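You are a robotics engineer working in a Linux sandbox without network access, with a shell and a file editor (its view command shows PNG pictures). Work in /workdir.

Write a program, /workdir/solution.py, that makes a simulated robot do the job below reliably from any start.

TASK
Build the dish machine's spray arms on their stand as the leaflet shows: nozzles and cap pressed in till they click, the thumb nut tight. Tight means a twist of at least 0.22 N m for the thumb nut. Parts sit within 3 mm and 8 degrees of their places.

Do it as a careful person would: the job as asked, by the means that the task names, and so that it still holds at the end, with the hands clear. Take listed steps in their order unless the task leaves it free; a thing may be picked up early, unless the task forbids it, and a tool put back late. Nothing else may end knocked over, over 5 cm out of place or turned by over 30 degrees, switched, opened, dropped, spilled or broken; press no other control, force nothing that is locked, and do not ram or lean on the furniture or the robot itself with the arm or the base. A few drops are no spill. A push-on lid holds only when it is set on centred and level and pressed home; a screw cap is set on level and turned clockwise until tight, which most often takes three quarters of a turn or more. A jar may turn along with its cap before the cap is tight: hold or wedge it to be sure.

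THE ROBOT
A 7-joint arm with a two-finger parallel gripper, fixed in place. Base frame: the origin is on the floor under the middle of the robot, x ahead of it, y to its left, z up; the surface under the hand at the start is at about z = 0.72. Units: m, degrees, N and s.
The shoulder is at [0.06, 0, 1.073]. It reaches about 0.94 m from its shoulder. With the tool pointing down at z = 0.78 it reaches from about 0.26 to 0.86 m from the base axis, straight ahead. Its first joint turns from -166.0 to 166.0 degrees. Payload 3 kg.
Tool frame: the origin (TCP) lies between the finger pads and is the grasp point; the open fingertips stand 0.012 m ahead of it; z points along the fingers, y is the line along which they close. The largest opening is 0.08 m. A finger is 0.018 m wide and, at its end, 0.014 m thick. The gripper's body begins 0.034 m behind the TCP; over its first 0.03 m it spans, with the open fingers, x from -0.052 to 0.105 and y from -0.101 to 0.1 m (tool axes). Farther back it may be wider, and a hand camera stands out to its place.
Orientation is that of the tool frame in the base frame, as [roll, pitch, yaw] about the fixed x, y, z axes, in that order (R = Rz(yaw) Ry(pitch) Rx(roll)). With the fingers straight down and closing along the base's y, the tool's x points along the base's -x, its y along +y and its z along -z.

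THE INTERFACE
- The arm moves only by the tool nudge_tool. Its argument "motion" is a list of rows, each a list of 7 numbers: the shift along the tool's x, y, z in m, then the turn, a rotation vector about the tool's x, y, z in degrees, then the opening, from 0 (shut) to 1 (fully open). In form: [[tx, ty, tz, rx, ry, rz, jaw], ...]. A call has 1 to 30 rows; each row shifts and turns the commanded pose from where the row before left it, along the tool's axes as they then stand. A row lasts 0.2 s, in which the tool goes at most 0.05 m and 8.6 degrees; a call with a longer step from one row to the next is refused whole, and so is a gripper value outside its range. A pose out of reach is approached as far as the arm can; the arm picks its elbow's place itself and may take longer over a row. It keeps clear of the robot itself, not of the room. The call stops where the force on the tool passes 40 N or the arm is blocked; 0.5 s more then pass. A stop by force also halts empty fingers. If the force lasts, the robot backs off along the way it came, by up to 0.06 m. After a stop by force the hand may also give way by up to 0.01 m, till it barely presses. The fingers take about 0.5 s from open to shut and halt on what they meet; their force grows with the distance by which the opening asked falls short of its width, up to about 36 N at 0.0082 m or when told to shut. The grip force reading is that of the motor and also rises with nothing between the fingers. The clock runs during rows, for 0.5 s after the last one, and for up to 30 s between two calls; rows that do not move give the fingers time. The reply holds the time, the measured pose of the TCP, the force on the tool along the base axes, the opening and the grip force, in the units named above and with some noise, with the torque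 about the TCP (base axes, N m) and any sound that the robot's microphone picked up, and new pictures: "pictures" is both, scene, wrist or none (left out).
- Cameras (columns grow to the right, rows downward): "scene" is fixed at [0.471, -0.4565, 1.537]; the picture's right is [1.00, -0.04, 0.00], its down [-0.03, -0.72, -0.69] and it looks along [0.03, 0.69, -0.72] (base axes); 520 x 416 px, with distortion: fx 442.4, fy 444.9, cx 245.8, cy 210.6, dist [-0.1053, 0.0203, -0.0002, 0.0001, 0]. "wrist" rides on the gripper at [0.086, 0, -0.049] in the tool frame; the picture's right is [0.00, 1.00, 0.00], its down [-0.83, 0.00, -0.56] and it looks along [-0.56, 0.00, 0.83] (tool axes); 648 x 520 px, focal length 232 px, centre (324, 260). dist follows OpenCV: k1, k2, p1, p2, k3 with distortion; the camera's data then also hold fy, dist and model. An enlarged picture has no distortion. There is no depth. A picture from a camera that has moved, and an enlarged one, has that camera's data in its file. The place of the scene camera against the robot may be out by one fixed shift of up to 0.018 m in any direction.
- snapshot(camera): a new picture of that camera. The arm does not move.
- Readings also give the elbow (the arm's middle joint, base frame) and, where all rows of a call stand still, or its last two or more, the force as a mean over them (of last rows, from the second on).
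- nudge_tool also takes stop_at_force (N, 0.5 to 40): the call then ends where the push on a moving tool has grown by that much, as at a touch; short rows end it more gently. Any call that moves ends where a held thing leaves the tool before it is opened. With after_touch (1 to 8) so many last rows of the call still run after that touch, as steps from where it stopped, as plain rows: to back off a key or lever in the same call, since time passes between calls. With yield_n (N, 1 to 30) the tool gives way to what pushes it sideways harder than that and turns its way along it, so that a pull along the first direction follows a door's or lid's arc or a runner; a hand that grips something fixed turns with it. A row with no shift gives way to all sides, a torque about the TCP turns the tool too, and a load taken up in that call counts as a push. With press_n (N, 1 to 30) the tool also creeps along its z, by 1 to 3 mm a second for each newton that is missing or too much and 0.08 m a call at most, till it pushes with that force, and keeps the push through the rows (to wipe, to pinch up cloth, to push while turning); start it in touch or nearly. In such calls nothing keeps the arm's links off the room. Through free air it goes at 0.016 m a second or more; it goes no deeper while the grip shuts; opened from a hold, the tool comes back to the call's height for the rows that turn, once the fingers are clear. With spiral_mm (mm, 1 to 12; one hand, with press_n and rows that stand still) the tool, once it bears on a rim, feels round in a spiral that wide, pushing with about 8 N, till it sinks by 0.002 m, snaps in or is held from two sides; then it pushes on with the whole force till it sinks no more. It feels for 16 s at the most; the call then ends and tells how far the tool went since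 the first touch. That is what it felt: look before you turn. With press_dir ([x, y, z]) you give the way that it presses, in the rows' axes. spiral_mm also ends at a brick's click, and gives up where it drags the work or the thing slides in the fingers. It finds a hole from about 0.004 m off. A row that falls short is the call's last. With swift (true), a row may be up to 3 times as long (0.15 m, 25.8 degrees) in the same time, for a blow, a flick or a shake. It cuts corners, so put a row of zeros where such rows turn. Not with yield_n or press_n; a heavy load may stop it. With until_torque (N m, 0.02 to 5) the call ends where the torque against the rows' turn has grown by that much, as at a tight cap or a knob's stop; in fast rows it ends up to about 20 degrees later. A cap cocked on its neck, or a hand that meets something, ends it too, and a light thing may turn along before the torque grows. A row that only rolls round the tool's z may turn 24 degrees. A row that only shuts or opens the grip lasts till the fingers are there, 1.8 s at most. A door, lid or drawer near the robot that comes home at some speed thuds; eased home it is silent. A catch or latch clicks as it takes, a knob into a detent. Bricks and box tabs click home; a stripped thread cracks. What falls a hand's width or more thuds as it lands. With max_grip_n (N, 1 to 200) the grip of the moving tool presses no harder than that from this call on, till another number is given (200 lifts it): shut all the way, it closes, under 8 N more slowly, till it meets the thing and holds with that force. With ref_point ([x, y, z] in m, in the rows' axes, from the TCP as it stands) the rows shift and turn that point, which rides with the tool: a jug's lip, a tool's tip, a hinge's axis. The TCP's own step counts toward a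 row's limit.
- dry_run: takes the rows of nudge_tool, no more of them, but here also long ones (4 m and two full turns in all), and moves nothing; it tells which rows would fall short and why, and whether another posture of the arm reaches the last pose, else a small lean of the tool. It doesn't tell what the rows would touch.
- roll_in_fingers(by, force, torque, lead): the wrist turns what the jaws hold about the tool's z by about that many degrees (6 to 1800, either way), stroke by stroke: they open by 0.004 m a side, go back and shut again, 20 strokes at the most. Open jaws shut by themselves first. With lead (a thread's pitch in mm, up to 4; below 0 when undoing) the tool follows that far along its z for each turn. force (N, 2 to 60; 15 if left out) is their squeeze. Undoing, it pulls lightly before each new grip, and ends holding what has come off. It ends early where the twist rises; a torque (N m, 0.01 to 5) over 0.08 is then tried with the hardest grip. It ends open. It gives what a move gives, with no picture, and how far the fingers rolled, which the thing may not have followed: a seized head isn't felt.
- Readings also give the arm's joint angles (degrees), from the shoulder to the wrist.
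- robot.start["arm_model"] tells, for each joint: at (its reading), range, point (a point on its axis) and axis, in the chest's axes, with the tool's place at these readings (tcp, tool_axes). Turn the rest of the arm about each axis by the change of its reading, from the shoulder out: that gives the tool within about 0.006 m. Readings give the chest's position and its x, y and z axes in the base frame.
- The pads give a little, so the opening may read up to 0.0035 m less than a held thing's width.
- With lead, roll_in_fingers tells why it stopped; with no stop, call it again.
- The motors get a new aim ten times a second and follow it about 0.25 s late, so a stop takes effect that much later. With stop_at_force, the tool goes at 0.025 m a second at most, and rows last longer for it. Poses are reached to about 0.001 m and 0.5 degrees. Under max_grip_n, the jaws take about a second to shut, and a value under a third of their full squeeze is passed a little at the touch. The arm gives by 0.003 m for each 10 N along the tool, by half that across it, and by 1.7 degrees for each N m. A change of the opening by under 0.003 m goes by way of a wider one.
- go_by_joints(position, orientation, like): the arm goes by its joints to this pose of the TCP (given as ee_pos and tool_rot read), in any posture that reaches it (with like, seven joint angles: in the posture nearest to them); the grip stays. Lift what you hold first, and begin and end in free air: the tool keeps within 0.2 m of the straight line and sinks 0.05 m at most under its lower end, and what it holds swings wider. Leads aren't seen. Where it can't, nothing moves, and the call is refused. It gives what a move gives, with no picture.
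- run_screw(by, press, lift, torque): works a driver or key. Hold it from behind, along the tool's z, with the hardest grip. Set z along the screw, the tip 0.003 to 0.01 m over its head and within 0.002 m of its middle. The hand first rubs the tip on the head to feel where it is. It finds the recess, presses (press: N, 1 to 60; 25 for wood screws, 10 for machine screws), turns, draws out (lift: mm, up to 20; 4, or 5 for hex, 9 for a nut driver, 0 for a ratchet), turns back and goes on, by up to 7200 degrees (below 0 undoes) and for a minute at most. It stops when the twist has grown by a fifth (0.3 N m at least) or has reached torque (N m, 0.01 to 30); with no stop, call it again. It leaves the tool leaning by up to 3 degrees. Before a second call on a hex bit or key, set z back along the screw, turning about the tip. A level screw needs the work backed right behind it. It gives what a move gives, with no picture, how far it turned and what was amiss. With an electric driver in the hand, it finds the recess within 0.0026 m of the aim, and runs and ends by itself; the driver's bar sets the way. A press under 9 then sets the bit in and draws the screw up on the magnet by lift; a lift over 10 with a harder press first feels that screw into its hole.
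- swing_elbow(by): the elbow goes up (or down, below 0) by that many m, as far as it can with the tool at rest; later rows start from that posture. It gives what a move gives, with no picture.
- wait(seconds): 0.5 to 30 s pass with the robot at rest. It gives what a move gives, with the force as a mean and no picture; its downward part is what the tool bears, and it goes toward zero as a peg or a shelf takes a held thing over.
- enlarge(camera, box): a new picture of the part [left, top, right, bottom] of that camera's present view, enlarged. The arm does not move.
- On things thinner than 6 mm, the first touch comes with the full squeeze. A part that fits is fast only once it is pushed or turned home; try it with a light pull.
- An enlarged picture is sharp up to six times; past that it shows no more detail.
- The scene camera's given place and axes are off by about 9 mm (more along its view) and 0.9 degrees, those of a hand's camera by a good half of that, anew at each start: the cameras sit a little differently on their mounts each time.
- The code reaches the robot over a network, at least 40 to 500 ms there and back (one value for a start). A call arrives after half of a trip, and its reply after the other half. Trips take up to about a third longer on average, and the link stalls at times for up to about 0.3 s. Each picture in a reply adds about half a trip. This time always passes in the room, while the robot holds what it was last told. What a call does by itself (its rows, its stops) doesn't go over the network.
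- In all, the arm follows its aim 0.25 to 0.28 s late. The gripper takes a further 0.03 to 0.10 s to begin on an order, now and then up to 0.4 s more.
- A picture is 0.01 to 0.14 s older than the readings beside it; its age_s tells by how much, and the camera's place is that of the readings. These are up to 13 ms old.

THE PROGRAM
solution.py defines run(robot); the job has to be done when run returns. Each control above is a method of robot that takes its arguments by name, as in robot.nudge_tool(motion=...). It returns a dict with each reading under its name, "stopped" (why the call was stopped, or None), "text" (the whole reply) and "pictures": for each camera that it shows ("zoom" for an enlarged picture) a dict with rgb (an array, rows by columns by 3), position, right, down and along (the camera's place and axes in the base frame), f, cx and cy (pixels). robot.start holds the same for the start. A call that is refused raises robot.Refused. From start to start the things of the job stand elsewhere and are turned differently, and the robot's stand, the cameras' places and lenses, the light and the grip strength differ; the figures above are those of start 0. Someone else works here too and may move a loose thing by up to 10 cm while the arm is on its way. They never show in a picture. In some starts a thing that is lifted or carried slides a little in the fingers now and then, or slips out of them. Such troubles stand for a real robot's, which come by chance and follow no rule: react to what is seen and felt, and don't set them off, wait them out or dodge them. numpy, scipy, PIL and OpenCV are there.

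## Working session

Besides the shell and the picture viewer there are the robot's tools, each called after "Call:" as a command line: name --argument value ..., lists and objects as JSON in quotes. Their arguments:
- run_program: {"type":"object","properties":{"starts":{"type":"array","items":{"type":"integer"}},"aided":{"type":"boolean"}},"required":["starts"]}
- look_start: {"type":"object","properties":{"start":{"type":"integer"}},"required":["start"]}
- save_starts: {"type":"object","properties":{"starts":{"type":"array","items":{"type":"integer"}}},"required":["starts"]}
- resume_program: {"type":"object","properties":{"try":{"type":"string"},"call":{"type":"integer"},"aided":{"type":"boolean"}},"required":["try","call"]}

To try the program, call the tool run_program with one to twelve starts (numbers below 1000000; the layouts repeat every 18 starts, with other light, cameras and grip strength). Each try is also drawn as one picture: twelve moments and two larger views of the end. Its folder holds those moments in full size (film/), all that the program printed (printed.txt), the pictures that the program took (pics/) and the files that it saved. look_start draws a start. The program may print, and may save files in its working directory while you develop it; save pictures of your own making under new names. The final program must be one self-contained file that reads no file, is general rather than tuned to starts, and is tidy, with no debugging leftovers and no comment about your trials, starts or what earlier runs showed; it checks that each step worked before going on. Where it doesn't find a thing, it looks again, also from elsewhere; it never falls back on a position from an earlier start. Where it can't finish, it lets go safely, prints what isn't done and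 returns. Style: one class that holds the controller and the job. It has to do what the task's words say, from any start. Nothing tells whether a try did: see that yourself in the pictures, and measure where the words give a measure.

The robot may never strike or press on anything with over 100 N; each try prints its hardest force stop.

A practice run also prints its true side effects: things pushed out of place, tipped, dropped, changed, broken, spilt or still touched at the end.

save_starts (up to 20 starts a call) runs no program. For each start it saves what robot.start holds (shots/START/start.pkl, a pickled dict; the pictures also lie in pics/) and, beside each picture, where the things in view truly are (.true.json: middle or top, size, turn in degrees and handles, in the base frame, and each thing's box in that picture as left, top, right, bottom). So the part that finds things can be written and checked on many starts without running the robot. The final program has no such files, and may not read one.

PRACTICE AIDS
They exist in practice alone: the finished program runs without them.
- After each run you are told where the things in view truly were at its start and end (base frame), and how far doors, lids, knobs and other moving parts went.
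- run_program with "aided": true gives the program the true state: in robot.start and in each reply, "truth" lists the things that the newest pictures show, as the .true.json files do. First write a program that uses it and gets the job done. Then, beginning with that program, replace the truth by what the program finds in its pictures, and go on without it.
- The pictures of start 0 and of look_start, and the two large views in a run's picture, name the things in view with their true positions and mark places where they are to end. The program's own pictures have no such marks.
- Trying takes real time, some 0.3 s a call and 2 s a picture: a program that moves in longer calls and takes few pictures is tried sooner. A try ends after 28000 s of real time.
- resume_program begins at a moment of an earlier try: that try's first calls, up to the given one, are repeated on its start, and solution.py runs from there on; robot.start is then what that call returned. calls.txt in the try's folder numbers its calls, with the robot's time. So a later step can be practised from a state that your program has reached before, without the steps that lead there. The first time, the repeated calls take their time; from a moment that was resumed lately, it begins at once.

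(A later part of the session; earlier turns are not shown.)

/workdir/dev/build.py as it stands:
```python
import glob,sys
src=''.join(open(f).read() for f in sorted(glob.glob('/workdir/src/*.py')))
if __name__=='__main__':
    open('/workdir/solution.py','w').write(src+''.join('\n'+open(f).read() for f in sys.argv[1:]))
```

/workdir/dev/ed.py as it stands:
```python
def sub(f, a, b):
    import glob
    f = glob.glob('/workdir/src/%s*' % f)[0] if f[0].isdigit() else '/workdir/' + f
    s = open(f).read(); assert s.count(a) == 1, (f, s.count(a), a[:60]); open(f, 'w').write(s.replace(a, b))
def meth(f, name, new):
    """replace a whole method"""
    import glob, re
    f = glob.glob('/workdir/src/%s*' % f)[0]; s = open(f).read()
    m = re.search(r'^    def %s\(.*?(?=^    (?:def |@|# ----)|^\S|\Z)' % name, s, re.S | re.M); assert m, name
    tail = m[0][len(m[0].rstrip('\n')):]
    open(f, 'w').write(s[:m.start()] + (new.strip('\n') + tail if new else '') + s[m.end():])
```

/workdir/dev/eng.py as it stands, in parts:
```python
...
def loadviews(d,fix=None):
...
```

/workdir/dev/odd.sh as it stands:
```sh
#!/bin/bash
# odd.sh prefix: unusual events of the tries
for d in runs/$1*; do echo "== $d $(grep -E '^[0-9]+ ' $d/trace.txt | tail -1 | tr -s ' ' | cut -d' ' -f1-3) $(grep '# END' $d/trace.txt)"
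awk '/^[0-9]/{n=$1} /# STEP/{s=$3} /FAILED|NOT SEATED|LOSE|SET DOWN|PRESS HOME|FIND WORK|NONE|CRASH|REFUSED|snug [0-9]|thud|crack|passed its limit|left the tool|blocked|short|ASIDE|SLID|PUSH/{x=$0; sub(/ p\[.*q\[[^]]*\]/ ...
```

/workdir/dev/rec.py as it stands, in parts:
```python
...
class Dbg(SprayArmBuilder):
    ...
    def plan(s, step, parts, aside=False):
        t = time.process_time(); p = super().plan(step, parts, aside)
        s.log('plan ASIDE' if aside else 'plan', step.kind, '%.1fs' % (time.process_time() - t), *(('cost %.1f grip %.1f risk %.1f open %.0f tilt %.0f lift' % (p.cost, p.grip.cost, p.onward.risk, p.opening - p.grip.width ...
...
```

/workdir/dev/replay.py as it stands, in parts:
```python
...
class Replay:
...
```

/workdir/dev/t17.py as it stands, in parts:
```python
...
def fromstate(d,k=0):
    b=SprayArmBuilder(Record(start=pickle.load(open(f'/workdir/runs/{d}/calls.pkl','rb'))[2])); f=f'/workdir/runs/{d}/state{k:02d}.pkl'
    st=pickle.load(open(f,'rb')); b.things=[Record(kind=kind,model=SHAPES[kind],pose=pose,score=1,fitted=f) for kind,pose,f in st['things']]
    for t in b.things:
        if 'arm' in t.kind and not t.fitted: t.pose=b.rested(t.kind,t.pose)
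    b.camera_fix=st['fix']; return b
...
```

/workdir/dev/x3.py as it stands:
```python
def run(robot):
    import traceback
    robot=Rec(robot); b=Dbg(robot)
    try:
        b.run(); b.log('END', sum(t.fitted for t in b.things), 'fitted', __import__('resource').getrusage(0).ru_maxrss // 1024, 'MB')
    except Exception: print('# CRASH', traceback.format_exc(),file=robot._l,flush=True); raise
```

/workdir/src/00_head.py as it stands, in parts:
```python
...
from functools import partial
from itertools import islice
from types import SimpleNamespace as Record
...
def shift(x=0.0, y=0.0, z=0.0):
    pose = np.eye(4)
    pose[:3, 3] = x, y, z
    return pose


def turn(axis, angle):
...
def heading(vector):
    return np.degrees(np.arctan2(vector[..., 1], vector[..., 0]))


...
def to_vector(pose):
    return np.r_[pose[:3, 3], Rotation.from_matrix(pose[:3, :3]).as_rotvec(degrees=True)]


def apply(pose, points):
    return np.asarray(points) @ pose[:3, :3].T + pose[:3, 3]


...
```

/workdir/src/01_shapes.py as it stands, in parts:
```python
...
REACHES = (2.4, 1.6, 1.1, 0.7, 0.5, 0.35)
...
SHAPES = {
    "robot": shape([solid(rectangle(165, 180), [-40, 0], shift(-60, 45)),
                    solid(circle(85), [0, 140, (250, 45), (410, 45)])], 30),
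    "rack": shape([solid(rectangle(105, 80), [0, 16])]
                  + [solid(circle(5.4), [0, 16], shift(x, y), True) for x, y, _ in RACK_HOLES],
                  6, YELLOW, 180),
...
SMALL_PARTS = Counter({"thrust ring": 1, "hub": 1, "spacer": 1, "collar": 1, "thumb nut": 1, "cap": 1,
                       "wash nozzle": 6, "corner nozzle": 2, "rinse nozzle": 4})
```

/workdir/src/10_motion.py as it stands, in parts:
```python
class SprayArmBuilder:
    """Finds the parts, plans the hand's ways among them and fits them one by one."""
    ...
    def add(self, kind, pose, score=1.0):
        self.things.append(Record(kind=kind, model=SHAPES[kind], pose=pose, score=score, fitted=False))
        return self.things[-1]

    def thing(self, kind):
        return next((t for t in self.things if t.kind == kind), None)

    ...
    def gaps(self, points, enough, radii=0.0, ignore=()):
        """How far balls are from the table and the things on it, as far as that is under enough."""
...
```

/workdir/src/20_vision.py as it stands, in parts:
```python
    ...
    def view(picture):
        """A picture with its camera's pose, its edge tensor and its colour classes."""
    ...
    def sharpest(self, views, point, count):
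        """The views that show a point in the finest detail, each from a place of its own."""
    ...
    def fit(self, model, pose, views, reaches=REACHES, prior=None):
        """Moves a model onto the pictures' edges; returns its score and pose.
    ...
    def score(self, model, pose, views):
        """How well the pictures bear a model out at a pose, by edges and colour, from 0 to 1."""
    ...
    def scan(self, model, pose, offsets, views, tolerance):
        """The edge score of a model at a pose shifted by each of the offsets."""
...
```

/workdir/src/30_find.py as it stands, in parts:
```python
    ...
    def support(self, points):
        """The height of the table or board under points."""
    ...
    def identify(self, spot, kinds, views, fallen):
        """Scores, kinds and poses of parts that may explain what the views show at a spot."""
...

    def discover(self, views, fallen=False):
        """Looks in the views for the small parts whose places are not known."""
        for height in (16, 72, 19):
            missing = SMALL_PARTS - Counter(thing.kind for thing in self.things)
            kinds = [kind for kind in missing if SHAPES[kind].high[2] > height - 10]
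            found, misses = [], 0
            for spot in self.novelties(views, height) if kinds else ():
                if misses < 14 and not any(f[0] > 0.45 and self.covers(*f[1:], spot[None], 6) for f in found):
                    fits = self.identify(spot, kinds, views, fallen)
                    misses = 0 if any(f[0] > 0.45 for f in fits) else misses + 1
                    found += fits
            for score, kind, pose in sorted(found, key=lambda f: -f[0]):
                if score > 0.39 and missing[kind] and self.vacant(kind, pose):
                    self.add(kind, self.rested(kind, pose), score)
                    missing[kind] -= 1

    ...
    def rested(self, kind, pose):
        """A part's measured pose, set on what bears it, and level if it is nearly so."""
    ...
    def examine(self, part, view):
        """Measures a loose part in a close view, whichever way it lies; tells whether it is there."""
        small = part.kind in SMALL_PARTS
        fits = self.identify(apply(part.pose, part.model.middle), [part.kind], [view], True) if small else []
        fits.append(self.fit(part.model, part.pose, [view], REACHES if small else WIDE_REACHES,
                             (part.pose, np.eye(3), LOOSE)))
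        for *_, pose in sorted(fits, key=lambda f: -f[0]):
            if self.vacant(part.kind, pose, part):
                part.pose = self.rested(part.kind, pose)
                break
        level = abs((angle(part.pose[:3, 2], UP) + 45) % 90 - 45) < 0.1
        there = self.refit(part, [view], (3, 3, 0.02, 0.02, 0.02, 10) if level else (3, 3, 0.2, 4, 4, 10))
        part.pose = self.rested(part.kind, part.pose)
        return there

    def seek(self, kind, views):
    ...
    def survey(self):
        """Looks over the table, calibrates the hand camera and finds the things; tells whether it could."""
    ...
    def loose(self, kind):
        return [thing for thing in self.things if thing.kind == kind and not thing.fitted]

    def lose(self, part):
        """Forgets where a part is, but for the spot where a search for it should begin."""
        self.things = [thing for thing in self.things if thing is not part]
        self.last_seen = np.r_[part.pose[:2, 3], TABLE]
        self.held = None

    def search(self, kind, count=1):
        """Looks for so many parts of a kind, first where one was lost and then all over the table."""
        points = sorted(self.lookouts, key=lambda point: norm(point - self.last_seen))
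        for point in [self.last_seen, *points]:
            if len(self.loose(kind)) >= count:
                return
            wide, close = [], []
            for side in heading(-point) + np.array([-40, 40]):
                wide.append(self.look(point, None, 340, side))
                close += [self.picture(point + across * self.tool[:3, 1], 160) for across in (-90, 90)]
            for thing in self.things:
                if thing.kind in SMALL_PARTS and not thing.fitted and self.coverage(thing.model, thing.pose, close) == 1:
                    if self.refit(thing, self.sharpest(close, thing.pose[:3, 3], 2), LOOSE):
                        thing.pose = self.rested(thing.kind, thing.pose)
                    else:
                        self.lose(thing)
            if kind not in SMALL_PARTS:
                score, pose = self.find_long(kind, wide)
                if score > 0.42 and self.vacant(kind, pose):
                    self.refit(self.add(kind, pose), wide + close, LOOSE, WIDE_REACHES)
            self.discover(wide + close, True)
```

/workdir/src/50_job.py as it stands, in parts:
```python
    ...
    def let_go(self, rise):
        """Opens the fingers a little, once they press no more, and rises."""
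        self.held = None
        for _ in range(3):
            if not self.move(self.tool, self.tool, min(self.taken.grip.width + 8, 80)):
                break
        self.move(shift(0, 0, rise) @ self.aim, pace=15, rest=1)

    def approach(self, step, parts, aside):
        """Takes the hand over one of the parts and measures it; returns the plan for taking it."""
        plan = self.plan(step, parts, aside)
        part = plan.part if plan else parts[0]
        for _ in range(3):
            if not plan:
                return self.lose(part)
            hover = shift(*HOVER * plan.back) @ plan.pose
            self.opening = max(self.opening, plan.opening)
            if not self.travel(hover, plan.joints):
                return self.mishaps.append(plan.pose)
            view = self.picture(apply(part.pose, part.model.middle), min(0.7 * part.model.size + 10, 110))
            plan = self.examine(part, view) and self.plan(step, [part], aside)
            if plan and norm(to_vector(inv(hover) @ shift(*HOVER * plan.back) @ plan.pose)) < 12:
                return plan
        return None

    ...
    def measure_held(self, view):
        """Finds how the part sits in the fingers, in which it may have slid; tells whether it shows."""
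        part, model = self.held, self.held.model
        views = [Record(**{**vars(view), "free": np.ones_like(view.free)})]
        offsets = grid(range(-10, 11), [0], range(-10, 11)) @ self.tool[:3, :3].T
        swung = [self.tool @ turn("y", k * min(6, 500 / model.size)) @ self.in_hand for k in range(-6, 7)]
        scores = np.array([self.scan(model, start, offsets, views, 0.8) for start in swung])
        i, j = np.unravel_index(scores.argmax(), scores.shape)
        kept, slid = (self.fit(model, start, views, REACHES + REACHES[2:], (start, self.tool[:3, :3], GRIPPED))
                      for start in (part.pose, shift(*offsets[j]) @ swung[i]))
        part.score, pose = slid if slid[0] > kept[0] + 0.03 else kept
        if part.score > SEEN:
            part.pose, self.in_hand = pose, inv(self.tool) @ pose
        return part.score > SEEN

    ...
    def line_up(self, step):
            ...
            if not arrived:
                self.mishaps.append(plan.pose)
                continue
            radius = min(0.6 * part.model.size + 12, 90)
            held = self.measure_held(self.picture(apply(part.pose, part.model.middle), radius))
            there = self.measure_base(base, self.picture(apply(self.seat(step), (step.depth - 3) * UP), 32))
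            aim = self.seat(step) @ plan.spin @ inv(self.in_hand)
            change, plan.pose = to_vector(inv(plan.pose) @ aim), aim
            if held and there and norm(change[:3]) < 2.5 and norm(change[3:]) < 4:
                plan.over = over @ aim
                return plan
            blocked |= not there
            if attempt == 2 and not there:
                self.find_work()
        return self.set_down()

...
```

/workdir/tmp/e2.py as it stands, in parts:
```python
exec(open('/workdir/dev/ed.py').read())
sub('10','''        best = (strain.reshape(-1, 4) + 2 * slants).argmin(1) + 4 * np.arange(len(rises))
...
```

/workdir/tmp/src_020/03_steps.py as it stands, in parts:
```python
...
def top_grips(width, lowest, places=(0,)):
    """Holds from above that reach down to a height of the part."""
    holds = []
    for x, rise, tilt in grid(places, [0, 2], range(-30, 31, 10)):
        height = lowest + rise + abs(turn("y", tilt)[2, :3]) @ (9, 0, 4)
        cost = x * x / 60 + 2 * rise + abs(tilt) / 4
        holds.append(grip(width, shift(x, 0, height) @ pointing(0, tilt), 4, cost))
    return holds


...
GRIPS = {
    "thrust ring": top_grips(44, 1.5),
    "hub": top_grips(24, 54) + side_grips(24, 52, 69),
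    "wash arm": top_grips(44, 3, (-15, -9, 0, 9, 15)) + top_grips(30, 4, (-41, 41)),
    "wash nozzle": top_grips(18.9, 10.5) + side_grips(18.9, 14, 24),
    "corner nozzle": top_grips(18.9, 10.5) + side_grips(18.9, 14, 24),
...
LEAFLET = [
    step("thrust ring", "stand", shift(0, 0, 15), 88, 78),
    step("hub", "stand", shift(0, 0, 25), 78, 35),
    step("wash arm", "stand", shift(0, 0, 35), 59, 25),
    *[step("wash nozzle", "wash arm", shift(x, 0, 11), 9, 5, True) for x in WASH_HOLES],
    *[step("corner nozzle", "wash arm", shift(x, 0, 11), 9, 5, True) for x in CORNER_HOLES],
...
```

```bash
cd /workdir && cat > tmp/e1.py <<'EOF'
exec(open('/workdir/dev/ed.py').read())
sub('30','''                    fits = self.identify(spot, kinds, views, fallen)
''','''                    fits = [f for f in self.identify(spot, kinds, views, fallen) if self.credible(*f, views)]
''')
sub('30','''    def discover(self, views, fallen=False):''','''    def credible(self, score, kind, pose, views):
        """Whether a find stands up: a part on its side has so plain an outline that two views must show it."""
        model = SHAPES[kind]
        if abs(pose[2, 2]) > 0.7 or (model.size < 40 and score > 0.55):
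            return score > 0.42
        return sum(self.score(model, pose, [view]) > 0.45 for view in self.sharpest(views, pose[:3, 3], 3)) > 1

    def discover(self, views, fallen=False):''')
sub('30','if score > 0.39 and missing[kind] and','if missing[kind] and')
sub('30','''        part.pose = self.rested(part.kind, part.pose)
        return there
''','''        part.pose = self.rested(part.kind, part.pose)
        return there and (part.score > 0.47 or not small)
''')
sub('50','''        views = [Record(**{**vars(view), "free": np.ones_like(view.free)})]
''','''        view.free[:], view.colours[:] = True, model.colour
''')
sub('50','self.scan(model, start, offsets, views, 0.8)','self.scan(model, start, offsets, [view], 0.8)')
sub('50','self.fit(model, start, views, REACHES + REACHES[2:]','self.fit(model, start, [view], REACHES + REACHES[2:]')
sub('50','if held and there and norm','if (held or attempt > 2) and there and norm')
sub('50','''            self.mishaps.append(plan.pose)
            self.let_go(40)
            return
''','''            self.mishaps.append(plan.pose)
            if self.width < 3:
                self.lose(plan.part)
            self.let_go(40)
            return
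''')
sub('03','''range(-30, 31, 10)):''','''range(-50, 51, 10)):''')
sub('03','''2 * rise + abs(tilt) / 4
''','''2 * rise + abs(tilt) / 4 + 20 * (abs(tilt) > 30)
''')
EOF
python3 tmp/e1.py && cat > dev/t20.py <<'EOF'
# held measurement in the dark, offline
exec(open('/workdir/dev/t17.py').read().split("def play")[0])
d='022_start54'; s=fromstate(d,18); b,V,C=loadviews(d,s.camera_fix); del C
g=[g for g in GRIPS['rinse nozzle'] if abs(g.cost-24.5)<.01]
for v in V:
    if v.call in (508,511,539,570,601,632,663):
        out=[]
        for h in g:
            b.tool=v.tool; b.held=b.add('rinse nozzle',v.tool@inv(h.pose)); b.in_hand=inv(h.pose); m=b.held.model.middle; p0=apply(b.in_hand,m)
            if b.held.pose[2,2]<.9: continue
            b.measure_held(v); out.append('%.2f %s'%(b.held.score,apply(b.in_hand,m)-p0))
        print(v.call,out)
EOF
python3 dev/t20.py
cat > dev/t21.py <<'EOF'
# where could a dropped part not be taken?
exec(open('/workdir/dev/t17.py').read().split("def play")[0])
d,k,n=sys.argv[1],int(sys.argv[2]),int(sys.argv[3]); b=fromstate(d,k); st=LEAFLET[k]; part=b.loose(st.kind)[0]; rng=np.random.default_rng(k)
S=b.thing('stand').pose; S=S@turn('z',180*((inv(S)@b.thing('leaflet').pose)[1,3]<0)); print(st.kind,'leaflet at',to_vector(inv(S)@b.thing('leaflet').pose))
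bad=[];t0=time.time();cnt=0
while cnt<n:
    xy=rng.uniform((-300,-200),(300,200)); tilt=0 if st.kind in('thrust ring','collar') else rng.choice([0,90,90,180])
    if st.kind=='hub' and tilt==90: tilt=100
    p=shift(*apply(S,[*xy,0]))@turn('z',rng.uniform(0,360))@turn('y',tilt)@shift(*-part.model.middle); pts=apply(p,part.model.points)
    p=shift(0,0,(b.support(pts)-pts[:,2]).max())@p
    if b.gaps(apply(p,part.model.points)+(0,0,1),1,ignore=(part,)).min()<0 or (inv(b.thing('leaflet').pose)@p)[1,3]>0: continue
    part.pose=b.rested(st.kind,p); cnt+=1
    if not b.plan(st,[part]): bad.append('(%.0f,%.0f t%d)'%(*xy,tilt))
print(len(bad),'of',n,'%.0fs'%(time.time()-t0),*bad)
EOF
(python3 dev/t21.py 022_start44 13 60 & python3 dev/t21.py 022_start44 5 60; wait)
```

```text
508 ['0.70 [ 0.28  0.25 -1.42]']
511 ['0.71 [ 0.31  0.23 -1.43]']
539 ['0.70 [ 0.    0.14 -0.82]']
570 ['0.67 [ 0.76 -0.03 -2.12]']
601 ['0.69 [ 0.92 -0.03 -1.33]']
632 ['0.72 [ 0.47  0.19 -0.47]']
663 ['0.69 [-0.79  0.14 -1.65]']
wash nozzle leaflet at [-85.01 224.92   0.72   0.03  -0.01   7.05]
2 of 60 96s (223,-193 t180) (119,-21 t90)
collar leaflet at [-84.8  225.41   0.72   0.03  -0.01   7.05]
17 of 60 113s (-55,7 t0) (18,62 t0) (36,-24 t0) (-49,-40 t0) (-45,-16 t0) (-88,-40 t0) (-21,-50 t0) (-60,32 t0) (89,10 t0) (-85,-8 t0) (51,-34 t0) (91,11 t0) (115,-28 t0) (-47,-56 t0) (70,-10 t0) (-106,13 t0) (67,32 t0)
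```

```bash
cd /workdir && cat > tmp/e2.py <<'EOF'
exec(open('/workdir/dev/ed.py').read())
sub('30','''        """Looks for so many parts of a kind, first where one was lost and then all over the table."""
        points = sorted(self.lookouts, key=lambda point: norm(point - self.last_seen))
        for point in [self.last_seen, *points]:
''','''        """Looks for so many parts of a kind: where one was lost, all over the table, then from other sides."""
        points = sorted(self.lookouts, key=lambda point: norm(point - self.last_seen))
        for sides, point in product([(-40, 40), (-100, -10), (10, 100)], [self.last_seen, *points]):
''')
sub('30','for side in heading(-point) + np.array([-40, 40]):','for side in heading(-point) + np.array(sides):')
sub('00','from itertools import islice','from itertools import islice, product')
EOF
python3 tmp/e2.py && cat dev/replay.py && (time python3 dev/t17.py 022_start48 022_start63 & python3 dev/t17.py 022_start52 022_start49; wait)
```

```text
# replays a try's survey offline from its recorded replies
exec(open('/workdir/dev/eng.py').read())
import resource
def rss(): return resource.getrusage(resource.RUSAGE_SELF).ru_maxrss//1024
class Replay:
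    class Refused(Exception): pass
    def __init__(s,d): s._f=open(f'/workdir/runs/{d}/calls.pkl','rb'); s.start=pickle.load(s._f)[2]
    def __getattr__(s,name):
        def call(**k):
            n,_,r=pickle.load(s._f); assert n==name,(n,name)
            if isinstance(r,str): raise s.Refused(r)
            return r
        return call
if __name__=='__main__':
    print('import',rss()); b=SprayArmBuilder(Replay(sys.argv[1]))
    for name in ('seek','calibrate','refit','discover','novelties'):
        def wrap(f,name=name):
            def g(*a,**k):
                r0=rss(); r=f(*a,**k)
                if rss()>r0+8: print(name,r0,rss())
                return r
            return g
        setattr(b,name,wrap(getattr(b,name)))
    t=time.process_time(); b.survey(); print(rss(),len(b.things),time.process_time()-t)
022_start52 40s [thumb nut 1>inf] | ASIDE | wasm c13 r0 x-15 t30/30 l0 | rinm c1 r0 x0 t0/0 l2
022_start48 50s [rinse nozzle 0>11] | wasm c12 r0 x-15 t30/30 l0 | wase c33 r0 x0 t25/45 l-1 | wase c26 r1 x1 t50/40 l4 | [rinse nozzle 2>11] | rinm c2 r0 x0 t4/0 l2
022_start49 48s [thumb nut 1>8] | wasm c13 r0 x-15 t30/30 l0 | rinm c1 r0 x0 t2/0 l2
022_start63 44s [wash nozzle 24>65] | ASIDE | wasm c13 r0 x-15 t30/30 l0 | wase c26 r1 x1 t40/50 l5 | rinm c1 r0 x0 t4/0 l2
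real	1m36.400s
user	1m34.031s
sys	0m0.082s
```

```bash
cd /workdir && cat > dev/t22.py <<'EOF'
exec(open('/workdir/dev/replay.py').read().split("if __name__")[0])
for d in sys.argv[1:]:
    b=SprayArmBuilder(Replay(d))
    try: b.survey()
    except AssertionError as e: print(d,'differs',e); continue
    old=[l for l in open(f'/workdir/runs/{d}/trace.txt').read().split('refit survey rinse arm')[1].split('go_by')[0].split('\n') if '# add' in l and ' 1.00 ' not in l]
    print(d,len(old),'->',sum(t.kind in SMALL_PARTS for t in b.things),dict(SMALL_PARTS-Counter(t.kind for t in b.things)),flush=True)
EOF
(python3 dev/t22.py $(ls runs | grep ^022) & python3 dev/t22.py $(ls runs | grep ^021); wait)
```

```text
021_start37 18 -> 18 {}
022_start44 17 -> 17 {'hub': 1}
021_start38 18 -> 18 {}
022_start46 18 -> 18 {}
021_start39 18 -> 18 {}
022_start48 18 -> 18 {}
021_start40 18 -> 18 {}
022_start49 18 -> 18 {}
021_start41 18 -> 18 {}
022_start52 18 -> 18 {}
021_start43 18 -> 18 {}
022_start54 18 -> 18 {}
021_start49 18 -> 18 {}
021_start53 18 -> 18 {}
022_start63 18 -> 18 {}
022_start68 18 -> 18 {}
```

```bash
cd /workdir && python3 dev/build.py dev/rec.py dev/x3.py && du -sh runs && df -h . | tail -1
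```

```text
6.1G	runs
/dev/vda        252G  7.6G   74G  10% /
```

Call:
run_program --starts '[55,56,57,58,59,60,61,72]'

```text
start 55: the program ran to its end; ended at 921 s after 461 calls; force stops 0; side effects: none; picture: runs/023_start55/film.png
truly, at the start (base frame, m): spindle stand middle [0.452, 0.358, 0.785], turned -46.0 degrees; thrust ring middle [0.147, 0.389, 0.73], turned 171.0 degrees; square hub middle [0.202, 0.482, 0.763], turned 160.0 degrees; long wash arm middle [0.372, 0.222, 0.73], turned -41.0 degrees; square spacer middle [0.332, 0.612, 0.74], turned 152.0 degrees; short rinse arm middle [0.091, 0.538, 0.736], turned -131.0 degrees; bronze collar middle [0.203, 0.709, 0.73], turned 22.0 degrees; thumb nut middle [0.221, 0.566, 0.736], turned -76.0 degrees; spindle cap middle [0.044, 0.585, 0.729], turned 31.0 degrees; wash nozzle middle [0.432, 0.074, 0.732], turned -158.0 degrees; wash nozzle middle [0.637, 0.241, 0.732], turned 7.0 degrees; wash nozzle middle [0.766, 0.211, 0.732], turned 9.0 degrees; wash nozzle middle [0.505, 0.045, 0.732], turned 159.0 degrees; wash nozzle middle [0.509, -0.023, 0.732], turned -133.0 degrees; wash nozzle middle [0.743, 0.172, 0.732], turned -92.0 degrees; corner nozzle middle [0.587, 0.38, 0.732], turned 127.0 degrees
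truly, at the end (base frame, m): spindle stand middle [0.452, 0.358, 0.785], turned -46.0 degrees; thrust ring middle [0.452, 0.358, 0.74], turned 51.0 degrees; long wash arm middle [0.451, 0.358, 0.765], turned -46.0 degrees; square spacer middle [0.451, 0.359, 0.787], turned 133.0 degrees; short rinse arm middle [0.452, 0.359, 0.806], turned -138.0 degrees; bronze collar middle [0.452, 0.358, 0.819], turned 40.0 degrees; thumb nut middle [0.452, 0.358, 0.832], turned -155.0 degrees; spindle cap middle [0.452, 0.358, 0.85], turned 50.0 degrees; wash nozzle middle [0.514, 0.293, 0.778], turned -105.0 degrees; wash nozzle middle [0.415, 0.396, 0.778], turned 119.0 degrees; wash nozzle middle [0.361, 0.452, 0.778], turned 55.0 degrees; wash nozzle middle [0.487, 0.321, 0.778], turned 135.0 degrees; wash nozzle middle [0.388, 0.424, 0.778], turned -51.0 degrees; wash nozzle middle [0.541, 0.265, 0.778], turned -36.0 degrees; corner nozzle middle [0.569, 0.237, 0.778], turned 132.0 degrees; corner nozzle middle [0.334, 0.48, 0.778], turned 106.0 degrees
The spray arms are built.

start 56: the program ran to its end; ended at 836 s after 457 calls; force stops 0; side effects: none; picture: runs/023_start56/film.png
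truly, at the start (base frame, m): spindle stand middle [0.405, 0.375, 0.785], turned -43.0 degrees; thrust ring middle [0.415, 0.605, 0.725], turned 102.0 degrees; square hub middle [0.202, 0.489, 0.763], turned -116.0 degrees; long wash arm middle [0.316, 0.27, 0.73], turned -46.0 degrees; square spacer middle [0.113, 0.515, 0.74], turned 89.0 degrees; short rinse arm middle [0.206, 0.748, 0.736], turned -44.0 degrees; bronze collar middle [0.136, 0.445, 0.733], turned -110.0 degrees; thumb nut middle [-0.007, 0.548, 0.732], turned -143.0 degrees; spindle cap middle [0.016, 0.649, 0.729], turned 151.0 degrees; wash nozzle middle [0.756, 0.019, 0.732], turned -95.0 degrees; wash nozzle middle [0.502, 0.182, 0.732], turned -24.0 degrees; wash nozzle middle [0.372, 0.103, 0.732], turned -57.0 degrees; wash nozzle middle [0.498, 0.011, 0.732], turned -111.0 degrees; wash nozzle middle [0.772, 0.174, 0.732], turned 92.0 degrees; wash nozzle middle [0.539, 0.223, 0.732], turned 128.0 degrees; corner nozzle middle [0.55, 0.494, 0.732], turned -160.0 degrees
truly, at the end (base frame, m): spindle stand middle [0.405, 0.375, 0.785], turned -43.0 degrees; thrust ring middle [0.405, 0.375, 0.74], turned 135.0 degrees; square hub middle [0.405, 0.375, 0.779], turned -133.0 degrees; long wash arm middle [0.404, 0.375, 0.765], turned -43.0 degrees; square spacer middle [0.405, 0.375, 0.787], turned 47.0 degrees; short rinse arm middle [0.405, 0.375, 0.807], turned -133.0 degrees; bronze collar middle [0.405, 0.374, 0.82], turned -172.0 degrees; thumb nut middle [0.155, 0.605, 0.736], turned 77.0 degrees; spindle cap middle [0.016, 0.649, 0.729], turned 151.0 degrees; wash nozzle middle [0.309, 0.463, 0.778], turned -142.0 degrees; wash nozzle middle [0.366, 0.41, 0.778], turned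 141.0 degrees; wash nozzle middle [0.442, 0.339, 0.778], turned 176.0 degrees; wash nozzle middle [0.338, 0.437, 0.778], turned -103.0 degrees; wash nozzle middle [0.471, 0.313, 0.778], turned 171.0 degrees; wash nozzle middle [0.5, 0.286, 0.778], turned 137.0 degrees; corner nozzle middle [0.281, 0.49, 0.778], turned -92.0 degrees
Stopped: the thumb nut could not be fitted. Not done: thumb nut, rinse nozzle, rinse nozzle, rinse nozzle, rinse nozzle, cap.

start 57: the program ran to its end; ended at 747 s after 485 calls; force stops 1, the hardest at 40 N; side effects: none; picture: runs/023_start57/film.png
truly, at the start (base frame, m): spindle stand middle [0.467, 0.468, 0.785], turned -43.0 degrees; thrust ring middle [0.303, 0.782, 0.725], turned 90.0 degrees; square hub middle [0.261, 0.57, 0.76], turned 140.0 degrees; long wash arm middle [0.322, 0.341, 0.73], turned -42.0 degrees; square spacer middle [0.184, 0.594, 0.74], turned -116.0 degrees; short rinse arm middle [0.054, 0.727, 0.734], turned 81.0 degrees; bronze collar middle [0.25, 0.313, 0.725], turned -73.0 degrees; thumb nut middle [0.296, 0.666, 0.736], turned -11.0 degrees; spindle cap middle [0.243, 0.699, 0.736], turned -127.0 degrees; wash nozzle middle [0.524, 0.09, 0.732], turned 76.0 degrees; wash nozzle middle [0.746, 0.047, 0.732], turned 24.0 degrees; wash nozzle middle [0.547, 0.271, 0.732], turned 135.0 degrees; wash nozzle middle [0.467, 0.295, 0.732], turned 33.0 degrees; wash nozzle middle [0.693, 0.379, 0.732], turned 137.0 degrees; wash nozzle middle [0.654, 0.432, 0.732], turned 142.0 degrees; corner nozzle middle [0.299, 0.252, 0.732], turned -115.0 degrees
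truly, at the end (base frame, m): spindle stand middle [0.467, 0.468, 0.785], turned -43.0 degrees; thrust ring middle [0.466, 0.468, 0.74], turned 71.0 degrees; long wash arm middle [0.467, 0.468, 0.765], turned -42.0 degrees; square spacer middle [0.467, 0.468, 0.787], turned -133.0 degrees; short rinse arm middle [0.467, 0.468, 0.806], turned 46.0 degrees; bronze collar middle [0.467, 0.468, 0.819], turned -37.0 degrees; thumb nut middle [0.467, 0.468, 0.832], turned -119.0 degrees; spindle cap middle [0.467, 0.468, 0.85], turned -125.0 degrees; wash nozzle middle [0.563, 0.38, 0.778], turned 92.0 degrees; wash nozzle middle [0.505, 0.433, 0.778], turned -114.0 degrees; wash nozzle middle [0.371, 0.556, 0.778], turned 163.0 degrees; wash nozzle middle [0.429, 0.503, 0.778], turned 65.0 degrees; wash nozzle middle [0.534, 0.407, 0.778], turned 108.0 degrees; wash nozzle middle [0.4, 0.529, 0.778], turned 124.0 degrees; corner nozzle middle [0.342, 0.582, 0.778], turned -167.0 degrees; corner nozzle middle [0.592, 0.354, 0.778], turned -25.0 degrees
The spray arms are built.

start 58: the program ran to its end; ended at 906 s after 514 calls; force stops 0; side effects: none; picture: runs/023_start58/film.png
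truly, at the start (base frame, m): spindle stand middle [0.449, 0.464, 0.785], turned -45.0 degrees; thrust ring middle [0.238, 0.654, 0.733], turned 15.0 degrees; square hub middle [0.315, 0.712, 0.763], turned -51.0 degrees; long wash arm middle [0.305, 0.31, 0.73], turned -49.0 degrees; square spacer middle [0.094, 0.79, 0.732], turned 156.0 degrees; short rinse arm middle [0.175, 0.622, 0.736], turned -46.0 degrees; bronze collar middle [0.202, 0.776, 0.733], turned -142.0 degrees; thumb nut middle [0.104, 0.486, 0.728], turned 113.0 degrees; spindle cap middle [0.321, 0.619, 0.729], turned -110.0 degrees; wash nozzle middle [0.61, 0.429, 0.732], turned 82.0 degrees; wash nozzle middle [0.795, 0.227, 0.732], turned 21.0 degrees; wash nozzle middle [0.701, 0.337, 0.732], turned 65.0 degrees; wash nozzle middle [0.551, 0.066, 0.732], turned 73.0 degrees; wash nozzle middle [0.772, 0.296, 0.732], turned 26.0 degrees; wash nozzle middle [0.414, 0.29, 0.732], turned 40.0 degrees; corner nozzle middle [0.477, 0.08, 0.732], turned 156.0 degrees
truly, at the end (base frame, m): spindle stand middle [0.449, 0.464, 0.785], turned -45.0 degrees; thrust ring middle [0.449, 0.464, 0.74], turned 11.0 degrees; long wash arm middle [0.45, 0.464, 0.765], turned -45.0 degrees; square spacer middle [0.45, 0.464, 0.787], turned 133.0 degrees; short rinse arm middle [0.45, 0.464, 0.806], turned -139.0 degrees; bronze collar middle [0.45, 0.464, 0.819], turned 112.0 degrees; thumb nut middle [0.449, 0.464, 0.832], turned -23.0 degrees; spindle cap middle [0.449, 0.464, 0.85], turned -159.0 degrees; wash nozzle middle [0.486, 0.427, 0.778], turned 17.0 degrees; wash nozzle middle [0.513, 0.399, 0.778], turned 14.0 degrees; wash nozzle middle [0.413, 0.501, 0.778], turned 131.0 degrees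; wash nozzle middle [0.358, 0.556, 0.778], turned -174.0 degrees; wash nozzle middle [0.541, 0.371, 0.778], turned -11.0 degrees; wash nozzle middle [0.386, 0.529, 0.778], turned 71.0 degrees; corner nozzle middle [0.331, 0.584, 0.778], turned -176.0 degrees; corner nozzle middle [0.568, 0.343, 0.778], turned 57.0 degrees
The spray arms are built.

start 59: the program ran to its end; ended at 770 s after 486 calls; force stops 0; side effects: none; picture: runs/023_start59/film.png
truly, at the start (base frame, m): spindle stand middle [0.402, 0.399, 0.785], turned -44.0 degrees; thrust ring middle [0.276, 0.698, 0.733], turned 53.0 degrees; square hub middle [0.209, 0.618, 0.763], turned 175.0 degrees; long wash arm middle [0.284, 0.32, 0.73], turned -46.0 degrees; square spacer middle [0.443, 0.543, 0.732], turned 23.0 degrees; short rinse arm middle [-0.009, 0.697, 0.733], turned 5.0 degrees; bronze collar middle [0.131, 0.643, 0.733], turned -101.0 degrees; thumb nut middle [0.082, 0.446, 0.728], turned -142.0 degrees; spindle cap middle [0.176, 0.761, 0.736], turned -91.0 degrees; wash nozzle middle [0.288, 0.222, 0.732], turned 143.0 degrees; wash nozzle middle [0.452, 0.089, 0.732], turned -154.0 degrees; wash nozzle middle [0.596, -0.038, 0.732], turned 167.0 degrees; wash nozzle middle [0.678, 0.038, 0.732], turned 144.0 degrees; wash nozzle middle [0.42, 0.143, 0.732], turned 165.0 degrees; wash nozzle middle [0.731, 0.283, 0.732], turned 111.0 degrees; corner nozzle middle [0.598, 0.39, 0.732], turned -67.0 degrees
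truly, at the end (base frame, m): spindle stand middle [0.402, 0.399, 0.785], turned -44.0 degrees; thrust ring middle [0.402, 0.398, 0.74], turned 46.0 degrees; square hub middle [0.402, 0.398, 0.779], turned 135.0 degrees; long wash arm middle [0.402, 0.399, 0.765], turned -44.0 degrees; square spacer middle [0.402, 0.399, 0.787], turned 45.0 degrees; short rinse arm middle [0.402, 0.398, 0.806], turned 43.0 degrees; bronze collar middle [0.403, 0.399, 0.819], turned -107.0 degrees; thumb nut middle [0.402, 0.399, 0.832], turned 146.0 degrees; spindle cap middle [0.402, 0.399, 0.85], turned 159.0 degrees; wash nozzle middle [0.44, 0.363, 0.778], turned 96.0 degrees; wash nozzle middle [0.337, 0.462, 0.778], turned -120.0 degrees; wash nozzle middle [0.496, 0.308, 0.778], turned -140.0 degrees; wash nozzle middle [0.308, 0.489, 0.778], turned 149.0 degrees; wash nozzle middle [0.365, 0.435, 0.778], turned -119.0 degrees; wash nozzle middle [0.468, 0.335, 0.778], turned 101.0 degrees; corner nozzle middle [0.524, 0.281, 0.778], turned -96.0 degrees
The spray arms are built.

start 60: the program ran to its end; ended at 696 s after 475 calls; force stops 1, the hardest at 40 N; side effects: none; picture: runs/023_start60/film.png
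truly, at the start (base frame, m): spindle stand middle [0.398, -0.285, 0.785], turned -122.0 degrees; thrust ring middle [0.606, 0.126, 0.725], turned 149.0 degrees; square hub middle [0.353, -0.045, 0.755], turned 163.0 degrees; long wash arm middle [0.282, -0.217, 0.73], turned -135.0 degrees; square spacer middle [0.588, -0.022, 0.74], turned 166.0 degrees; short rinse arm middle [0.758, -0.181, 0.733], turned 49.0 degrees; bronze collar middle [0.666, -0.07, 0.733], turned -147.0 degrees; thumb nut middle [0.831, -0.009, 0.728], turned -174.0 degrees; spindle cap middle [0.67, -0.18, 0.736], turned -151.0 degrees; wash nozzle middle [0.18, -0.525, 0.739], turned 161.0 degrees; wash nozzle middle [-0.016, -0.43, 0.732], turned -73.0 degrees; wash nozzle middle [0.212, -0.667, 0.732], turned 41.0 degrees; wash nozzle middle [0.191, -0.235, 0.732], turned -44.0 degrees; wash nozzle middle [0.108, -0.313, 0.732], turned -42.0 degrees; wash nozzle middle [0.287, -0.471, 0.732], turned 51.0 degrees; corner nozzle middle [0.388, -0.481, 0.732], turned -146.0 degrees
truly, at the end (base frame, m): spindle stand middle [0.397, -0.285, 0.785], turned -122.0 degrees; thrust ring middle [0.397, -0.285, 0.74], turned 154.0 degrees; square hub middle [0.397, -0.285, 0.779], turned 147.0 degrees; long wash arm middle [0.397, -0.285, 0.765], turned -122.0 degrees; square spacer middle [0.397, -0.285, 0.787], turned 147.0 degrees; short rinse arm middle [0.397, -0.285, 0.806], turned -35.0 degrees; bronze collar middle [0.398, -0.285, 0.819], turned 161.0 degrees; thumb nut middle [0.397, -0.285, 0.832], turned 130.0 degrees; spindle cap middle [0.397, -0.285, 0.85], turned -163.0 degrees; wash nozzle middle [0.467, -0.175, 0.778], turned -88.0 degrees; wash nozzle middle [0.349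, -0.362, 0.778], turned -65.0 degrees; wash nozzle middle [0.425, -0.241, 0.778], turned 139.0 degrees; wash nozzle middle [0.328, -0.395, 0.778], turned -60.0 degrees; wash nozzle middle [0.446, -0.208, 0.778], turned 51.0 degrees; wash nozzle middle [0.37, -0.329, 0.778], turned -85.0 degrees; corner nozzle middle [0.487, -0.142, 0.778], turned -144.0 degrees
The spray arms are built.

start 61: the program ran to its end; ended at 418 s after 224 calls; force stops 0; side effects: none; picture: runs/023_start61/film.png
truly, at the start (base frame, m): spindle stand middle [0.402, 0.345, 0.785], turned -45.0 degrees; thrust ring middle [-0.028, 0.479, 0.725], turned 52.0 degrees; square hub middle [0.473, 0.502, 0.755], turned -21.0 degrees; long wash arm middle [0.279, 0.233, 0.73], turned -46.0 degrees; square spacer middle [0.121, 0.434, 0.74], turned 1.0 degrees; short rinse arm middle [0.07, 0.637, 0.735], turned 38.0 degrees; bronze collar middle [0.269, 0.527, 0.733], turned 63.0 degrees; thumb nut middle [0.308, 0.577, 0.736], turned 145.0 degrees; spindle cap middle [0.095, 0.326, 0.729], turned 67.0 degrees; wash nozzle middle [0.172, 0.246, 0.732], turned 20.0 degrees; wash nozzle middle [0.423, 0.164, 0.732], turned -110.0 degrees; wash nozzle middle [0.784, 0.105, 0.732], turned -171.0 degrees; wash nozzle middle [0.73, 0.172, 0.732], turned -146.0 degrees; wash nozzle middle [0.676, 0.017, 0.732], turned -116.0 degrees; wash nozzle middle [0.52, 0.175, 0.732], turned 121.0 degrees; corner nozzle middle [0.503, 0.438, 0.732], turned 21.0 degrees
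truly, at the end (base frame, m): spindle stand middle [0.402, 0.345, 0.785], turned -45.0 degrees; thrust ring middle [0.402, 0.345, 0.74], turned -63.0 degrees; square hub middle [0.528, 0.411, 0.738], turned -54.0 degrees; long wash arm middle [0.279, 0.233, 0.73], turned -46.0 degrees; square spacer middle [0.121, 0.434, 0.74], turned 1.0 degrees; short rinse arm middle [0.07, 0.637, 0.735], turned 38.0 degrees; bronze collar middle [0.269, 0.527, 0.733], turned 63.0 degrees; thumb nut middle [0.308, 0.577, 0.736], turned 145.0 degrees; spindle cap middle [0.095, 0.326, 0.729], turned 67.0 degrees; wash nozzle middle [0.784, 0.105, 0.732], turned -171.0 degrees; wash nozzle middle [0.73, 0.172, 0.732], turned -146.0 degrees; wash nozzle middle [0.676, 0.017, 0.732], turned -116.0 degrees; corner nozzle middle [0.555, 0.485, 0.73], turned -63.0 degrees; rinse nozzle middle [0.54, -0.102, 0.732], turned -113.0 degrees; rinse nozzle middle [0.563, 0.409, 0.732], turned -138.0 degrees; rinse nozzle middle [0.687, 0.239, 0.732], turned 32.0 degrees
Stopped: the hub could not be fitted. Not done: hub, wash arm, wash nozzle, wash nozzle, wash nozzle, wash nozzle, wash nozzle, wash nozzle, corner nozzle, corner nozzle, spacer, rinse arm, collar, thumb nut, rinse nozzle, rinse nozzle, rinse nozzle, rinse nozzle, cap.

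start 72: the program ran to its end; ended at 750 s after 492 calls; force stops 1, the hardest at 40 N; side effects: none; picture: runs/023_start72/film.png
truly, at the start (base frame, m): spindle stand middle [0.471, 0.339, 0.785], turned -45.0 degrees; thrust ring middle [0.086, 0.473, 0.733], turned 105.0 degrees; square hub middle [0.206, 0.417, 0.763], turned 20.0 degrees; long wash arm middle [0.358, 0.217, 0.73], turned -45.0 degrees; square spacer middle [0.352, 0.558, 0.74], turned -166.0 degrees; short rinse arm middle [0.146, 0.731, 0.733], turned 179.0 degrees; bronze collar middle [0.289, 0.643, 0.733], turned 163.0 degrees; thumb nut middle [0.173, 0.561, 0.736], turned 119.0 degrees; spindle cap middle [0.313, 0.462, 0.729], turned -22.0 degrees; wash nozzle middle [0.645, 0.39, 0.732], turned -150.0 degrees; wash nozzle middle [0.422, 0.077, 0.732], turned -136.0 degrees; wash nozzle middle [0.655, -0.092, 0.732], turned -144.0 degrees; wash nozzle middle [0.762, 0.206, 0.729], turned 168.0 degrees; wash nozzle middle [0.875, 0.138, 0.732], turned 112.0 degrees; wash nozzle middle [0.853, 0.012, 0.732], turned 40.0 degrees; corner nozzle middle [0.55, -0.052, 0.732], turned -140.0 degrees
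truly, at the end (base frame, m): spindle stand middle [0.471, 0.339, 0.785], turned -45.0 degrees; thrust ring middle [0.471, 0.339, 0.74], turned 108.0 degrees; long wash arm middle [0.471, 0.339, 0.765], turned -45.0 degrees; square spacer middle [0.471, 0.339, 0.787], turned 134.0 degrees; short rinse arm middle [0.471, 0.338, 0.806], turned 43.0 degrees; bronze collar middle [0.471, 0.339, 0.819], turned 163.0 degrees; thumb nut middle [0.471, 0.339, 0.832], turned -36.0 degrees; spindle cap middle [0.471, 0.339, 0.85], turned 31.0 degrees; wash nozzle middle [0.406, 0.403, 0.778], turned -180.0 degrees; wash nozzle middle [0.508, 0.302, 0.778], turned 97.0 degrees; wash nozzle middle [0.434, 0.376, 0.778], turned -8.0 degrees; wash nozzle middle [0.563, 0.247, 0.778], turned 134.0 degrees; wash nozzle middle [0.379, 0.431, 0.778], turned -150.0 degrees; wash nozzle middle [0.535, 0.274, 0.778], turned 44.0 degrees; corner nozzle middle [0.351, 0.458, 0.778], turned -40.0 degrees; corner nozzle middle [0.59, 0.219, 0.778], turned 25.0 degrees
The spray arms are built.
```

```bash
cd /workdir; bash dev/odd.sh 023 10 | cut -c1-120
```

```text
== runs/023_start55 461 1673/138 921.2    # END 20 fitted 280 MB
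s14 c364  # snug 0.467
s15 c387 387 1434/130 786.6 nudge let_go<put STOPPED:stopped in row 3: the held thing left the tool; the commanded pose 
== runs/023_start56 457 1241/156 835.6    # END 14 fitted 282 MB
s5 c130  # LOSE wash nozzle [755.3 19.2 720. ]
s8 c211  # PRESS HOME
s14 c318 318 960/122 564.6 go_by travel<line_up LIKE[ 47 9 0 135 0 36 -120] STOPPED:the held thing left the tool; the co
s14 c318  # TRAVEL FAILED [405.4 374.6 900.9]
s14 c318  # LOSE thumb nut [343.8 440.8 847.9]
s14 c335  # SET DOWN True
s14 c352  # SET DOWN True
s14 c369  # SET DOWN True
s14 c386  # SET DOWN True
s14 c403  # SET DOWN True
== runs/023_start57 485 1449/134 746.8    # END 20 fitted 281 MB
s4 c110  # LOSE wash nozzle [539.5 103.7 720. ]
s5 c144 144 566/101 252.5 nudge let_go<put STOPPED:stopped in row 3: the force on the tool passed its limit at 40 N (the
s8 c214  # PRESS HOME
s14 c388  # snug 0.467
== runs/023_start58 514 1721/162 905.7    # END 20 fitted 281 MB
s11 c243  # LOSE spacer [ 98.5 769.7 737.8]
s12 c272  # plan rinse arm 1.2s NONE
s12 c272  # LOSE rinse arm [179.3 626. 730.6]
s14 c391  # snug 0.340
s14 c403  # snug 0.250
s14 c416  # snug 0.297
s16 c457 457 1553/153 811.7 nudge let_go<put STOPPED:stopped in row 3: the held thing left the tool; the commanded pose 
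== runs/023_start59 486 1442/119 769.7    # END 20 fitted 282 MB
s0 c55  # insert thrust ring FAILED False [ 0.9 1. 150.2] [ 0.1 -1. -1.9]
s14 c390  # snug 0.480
== runs/023_start60 475 1358/134 696.4    # END 20 fitted 281 MB
s1 c69 69 367/81 122.0 nudge let_go<put STOPPED:stopped in row 2: the force on the tool passed its limit at 40 N (the
s14 c375  # snug 0.517
s18 c451  # PRESS HOME
== runs/023_start61 224 764/203 417.5    # END 1 fitted 282 MB
s1 c55  # LOSE hub [496.3 532.3 720. ]
s1 c73 73 399/91 145.8 go_by travel<line_up STOPPED:the held thing left the tool; the commanded pose is now the measured
s1 c73  # TRAVEL FAILED [440. 306.7 950.5]
s1 c73  # LOSE hub [440.7 306.7 910.5]
s1 c83  # LOSE corner nozzle [502.5 438.8 720. ]
s1 c83  # plan hub 0.2s NONE
s1 c83  # LOSE hub [508.1 438.8 744.5]
s1 c93  # plan hub 0.2s NONE
s1 c93  # LOSE hub [507.7 438.7 744.4]
s1 c103  # plan hub 0.2s NONE
== runs/023_start72 492 1420/134 750.0    # END 20 fitted 282 MB
s8 c187  # SET DOWN True
s8 c208  # PRESS HOME
s10 c248 248 783/107 389.8 nudge let_go<put STOPPED:stopped in row 3: the force on the tool passed its limit at 40 N (th
s14 c379  # snug 0.490
s18 c446  # SET DOWN True
```

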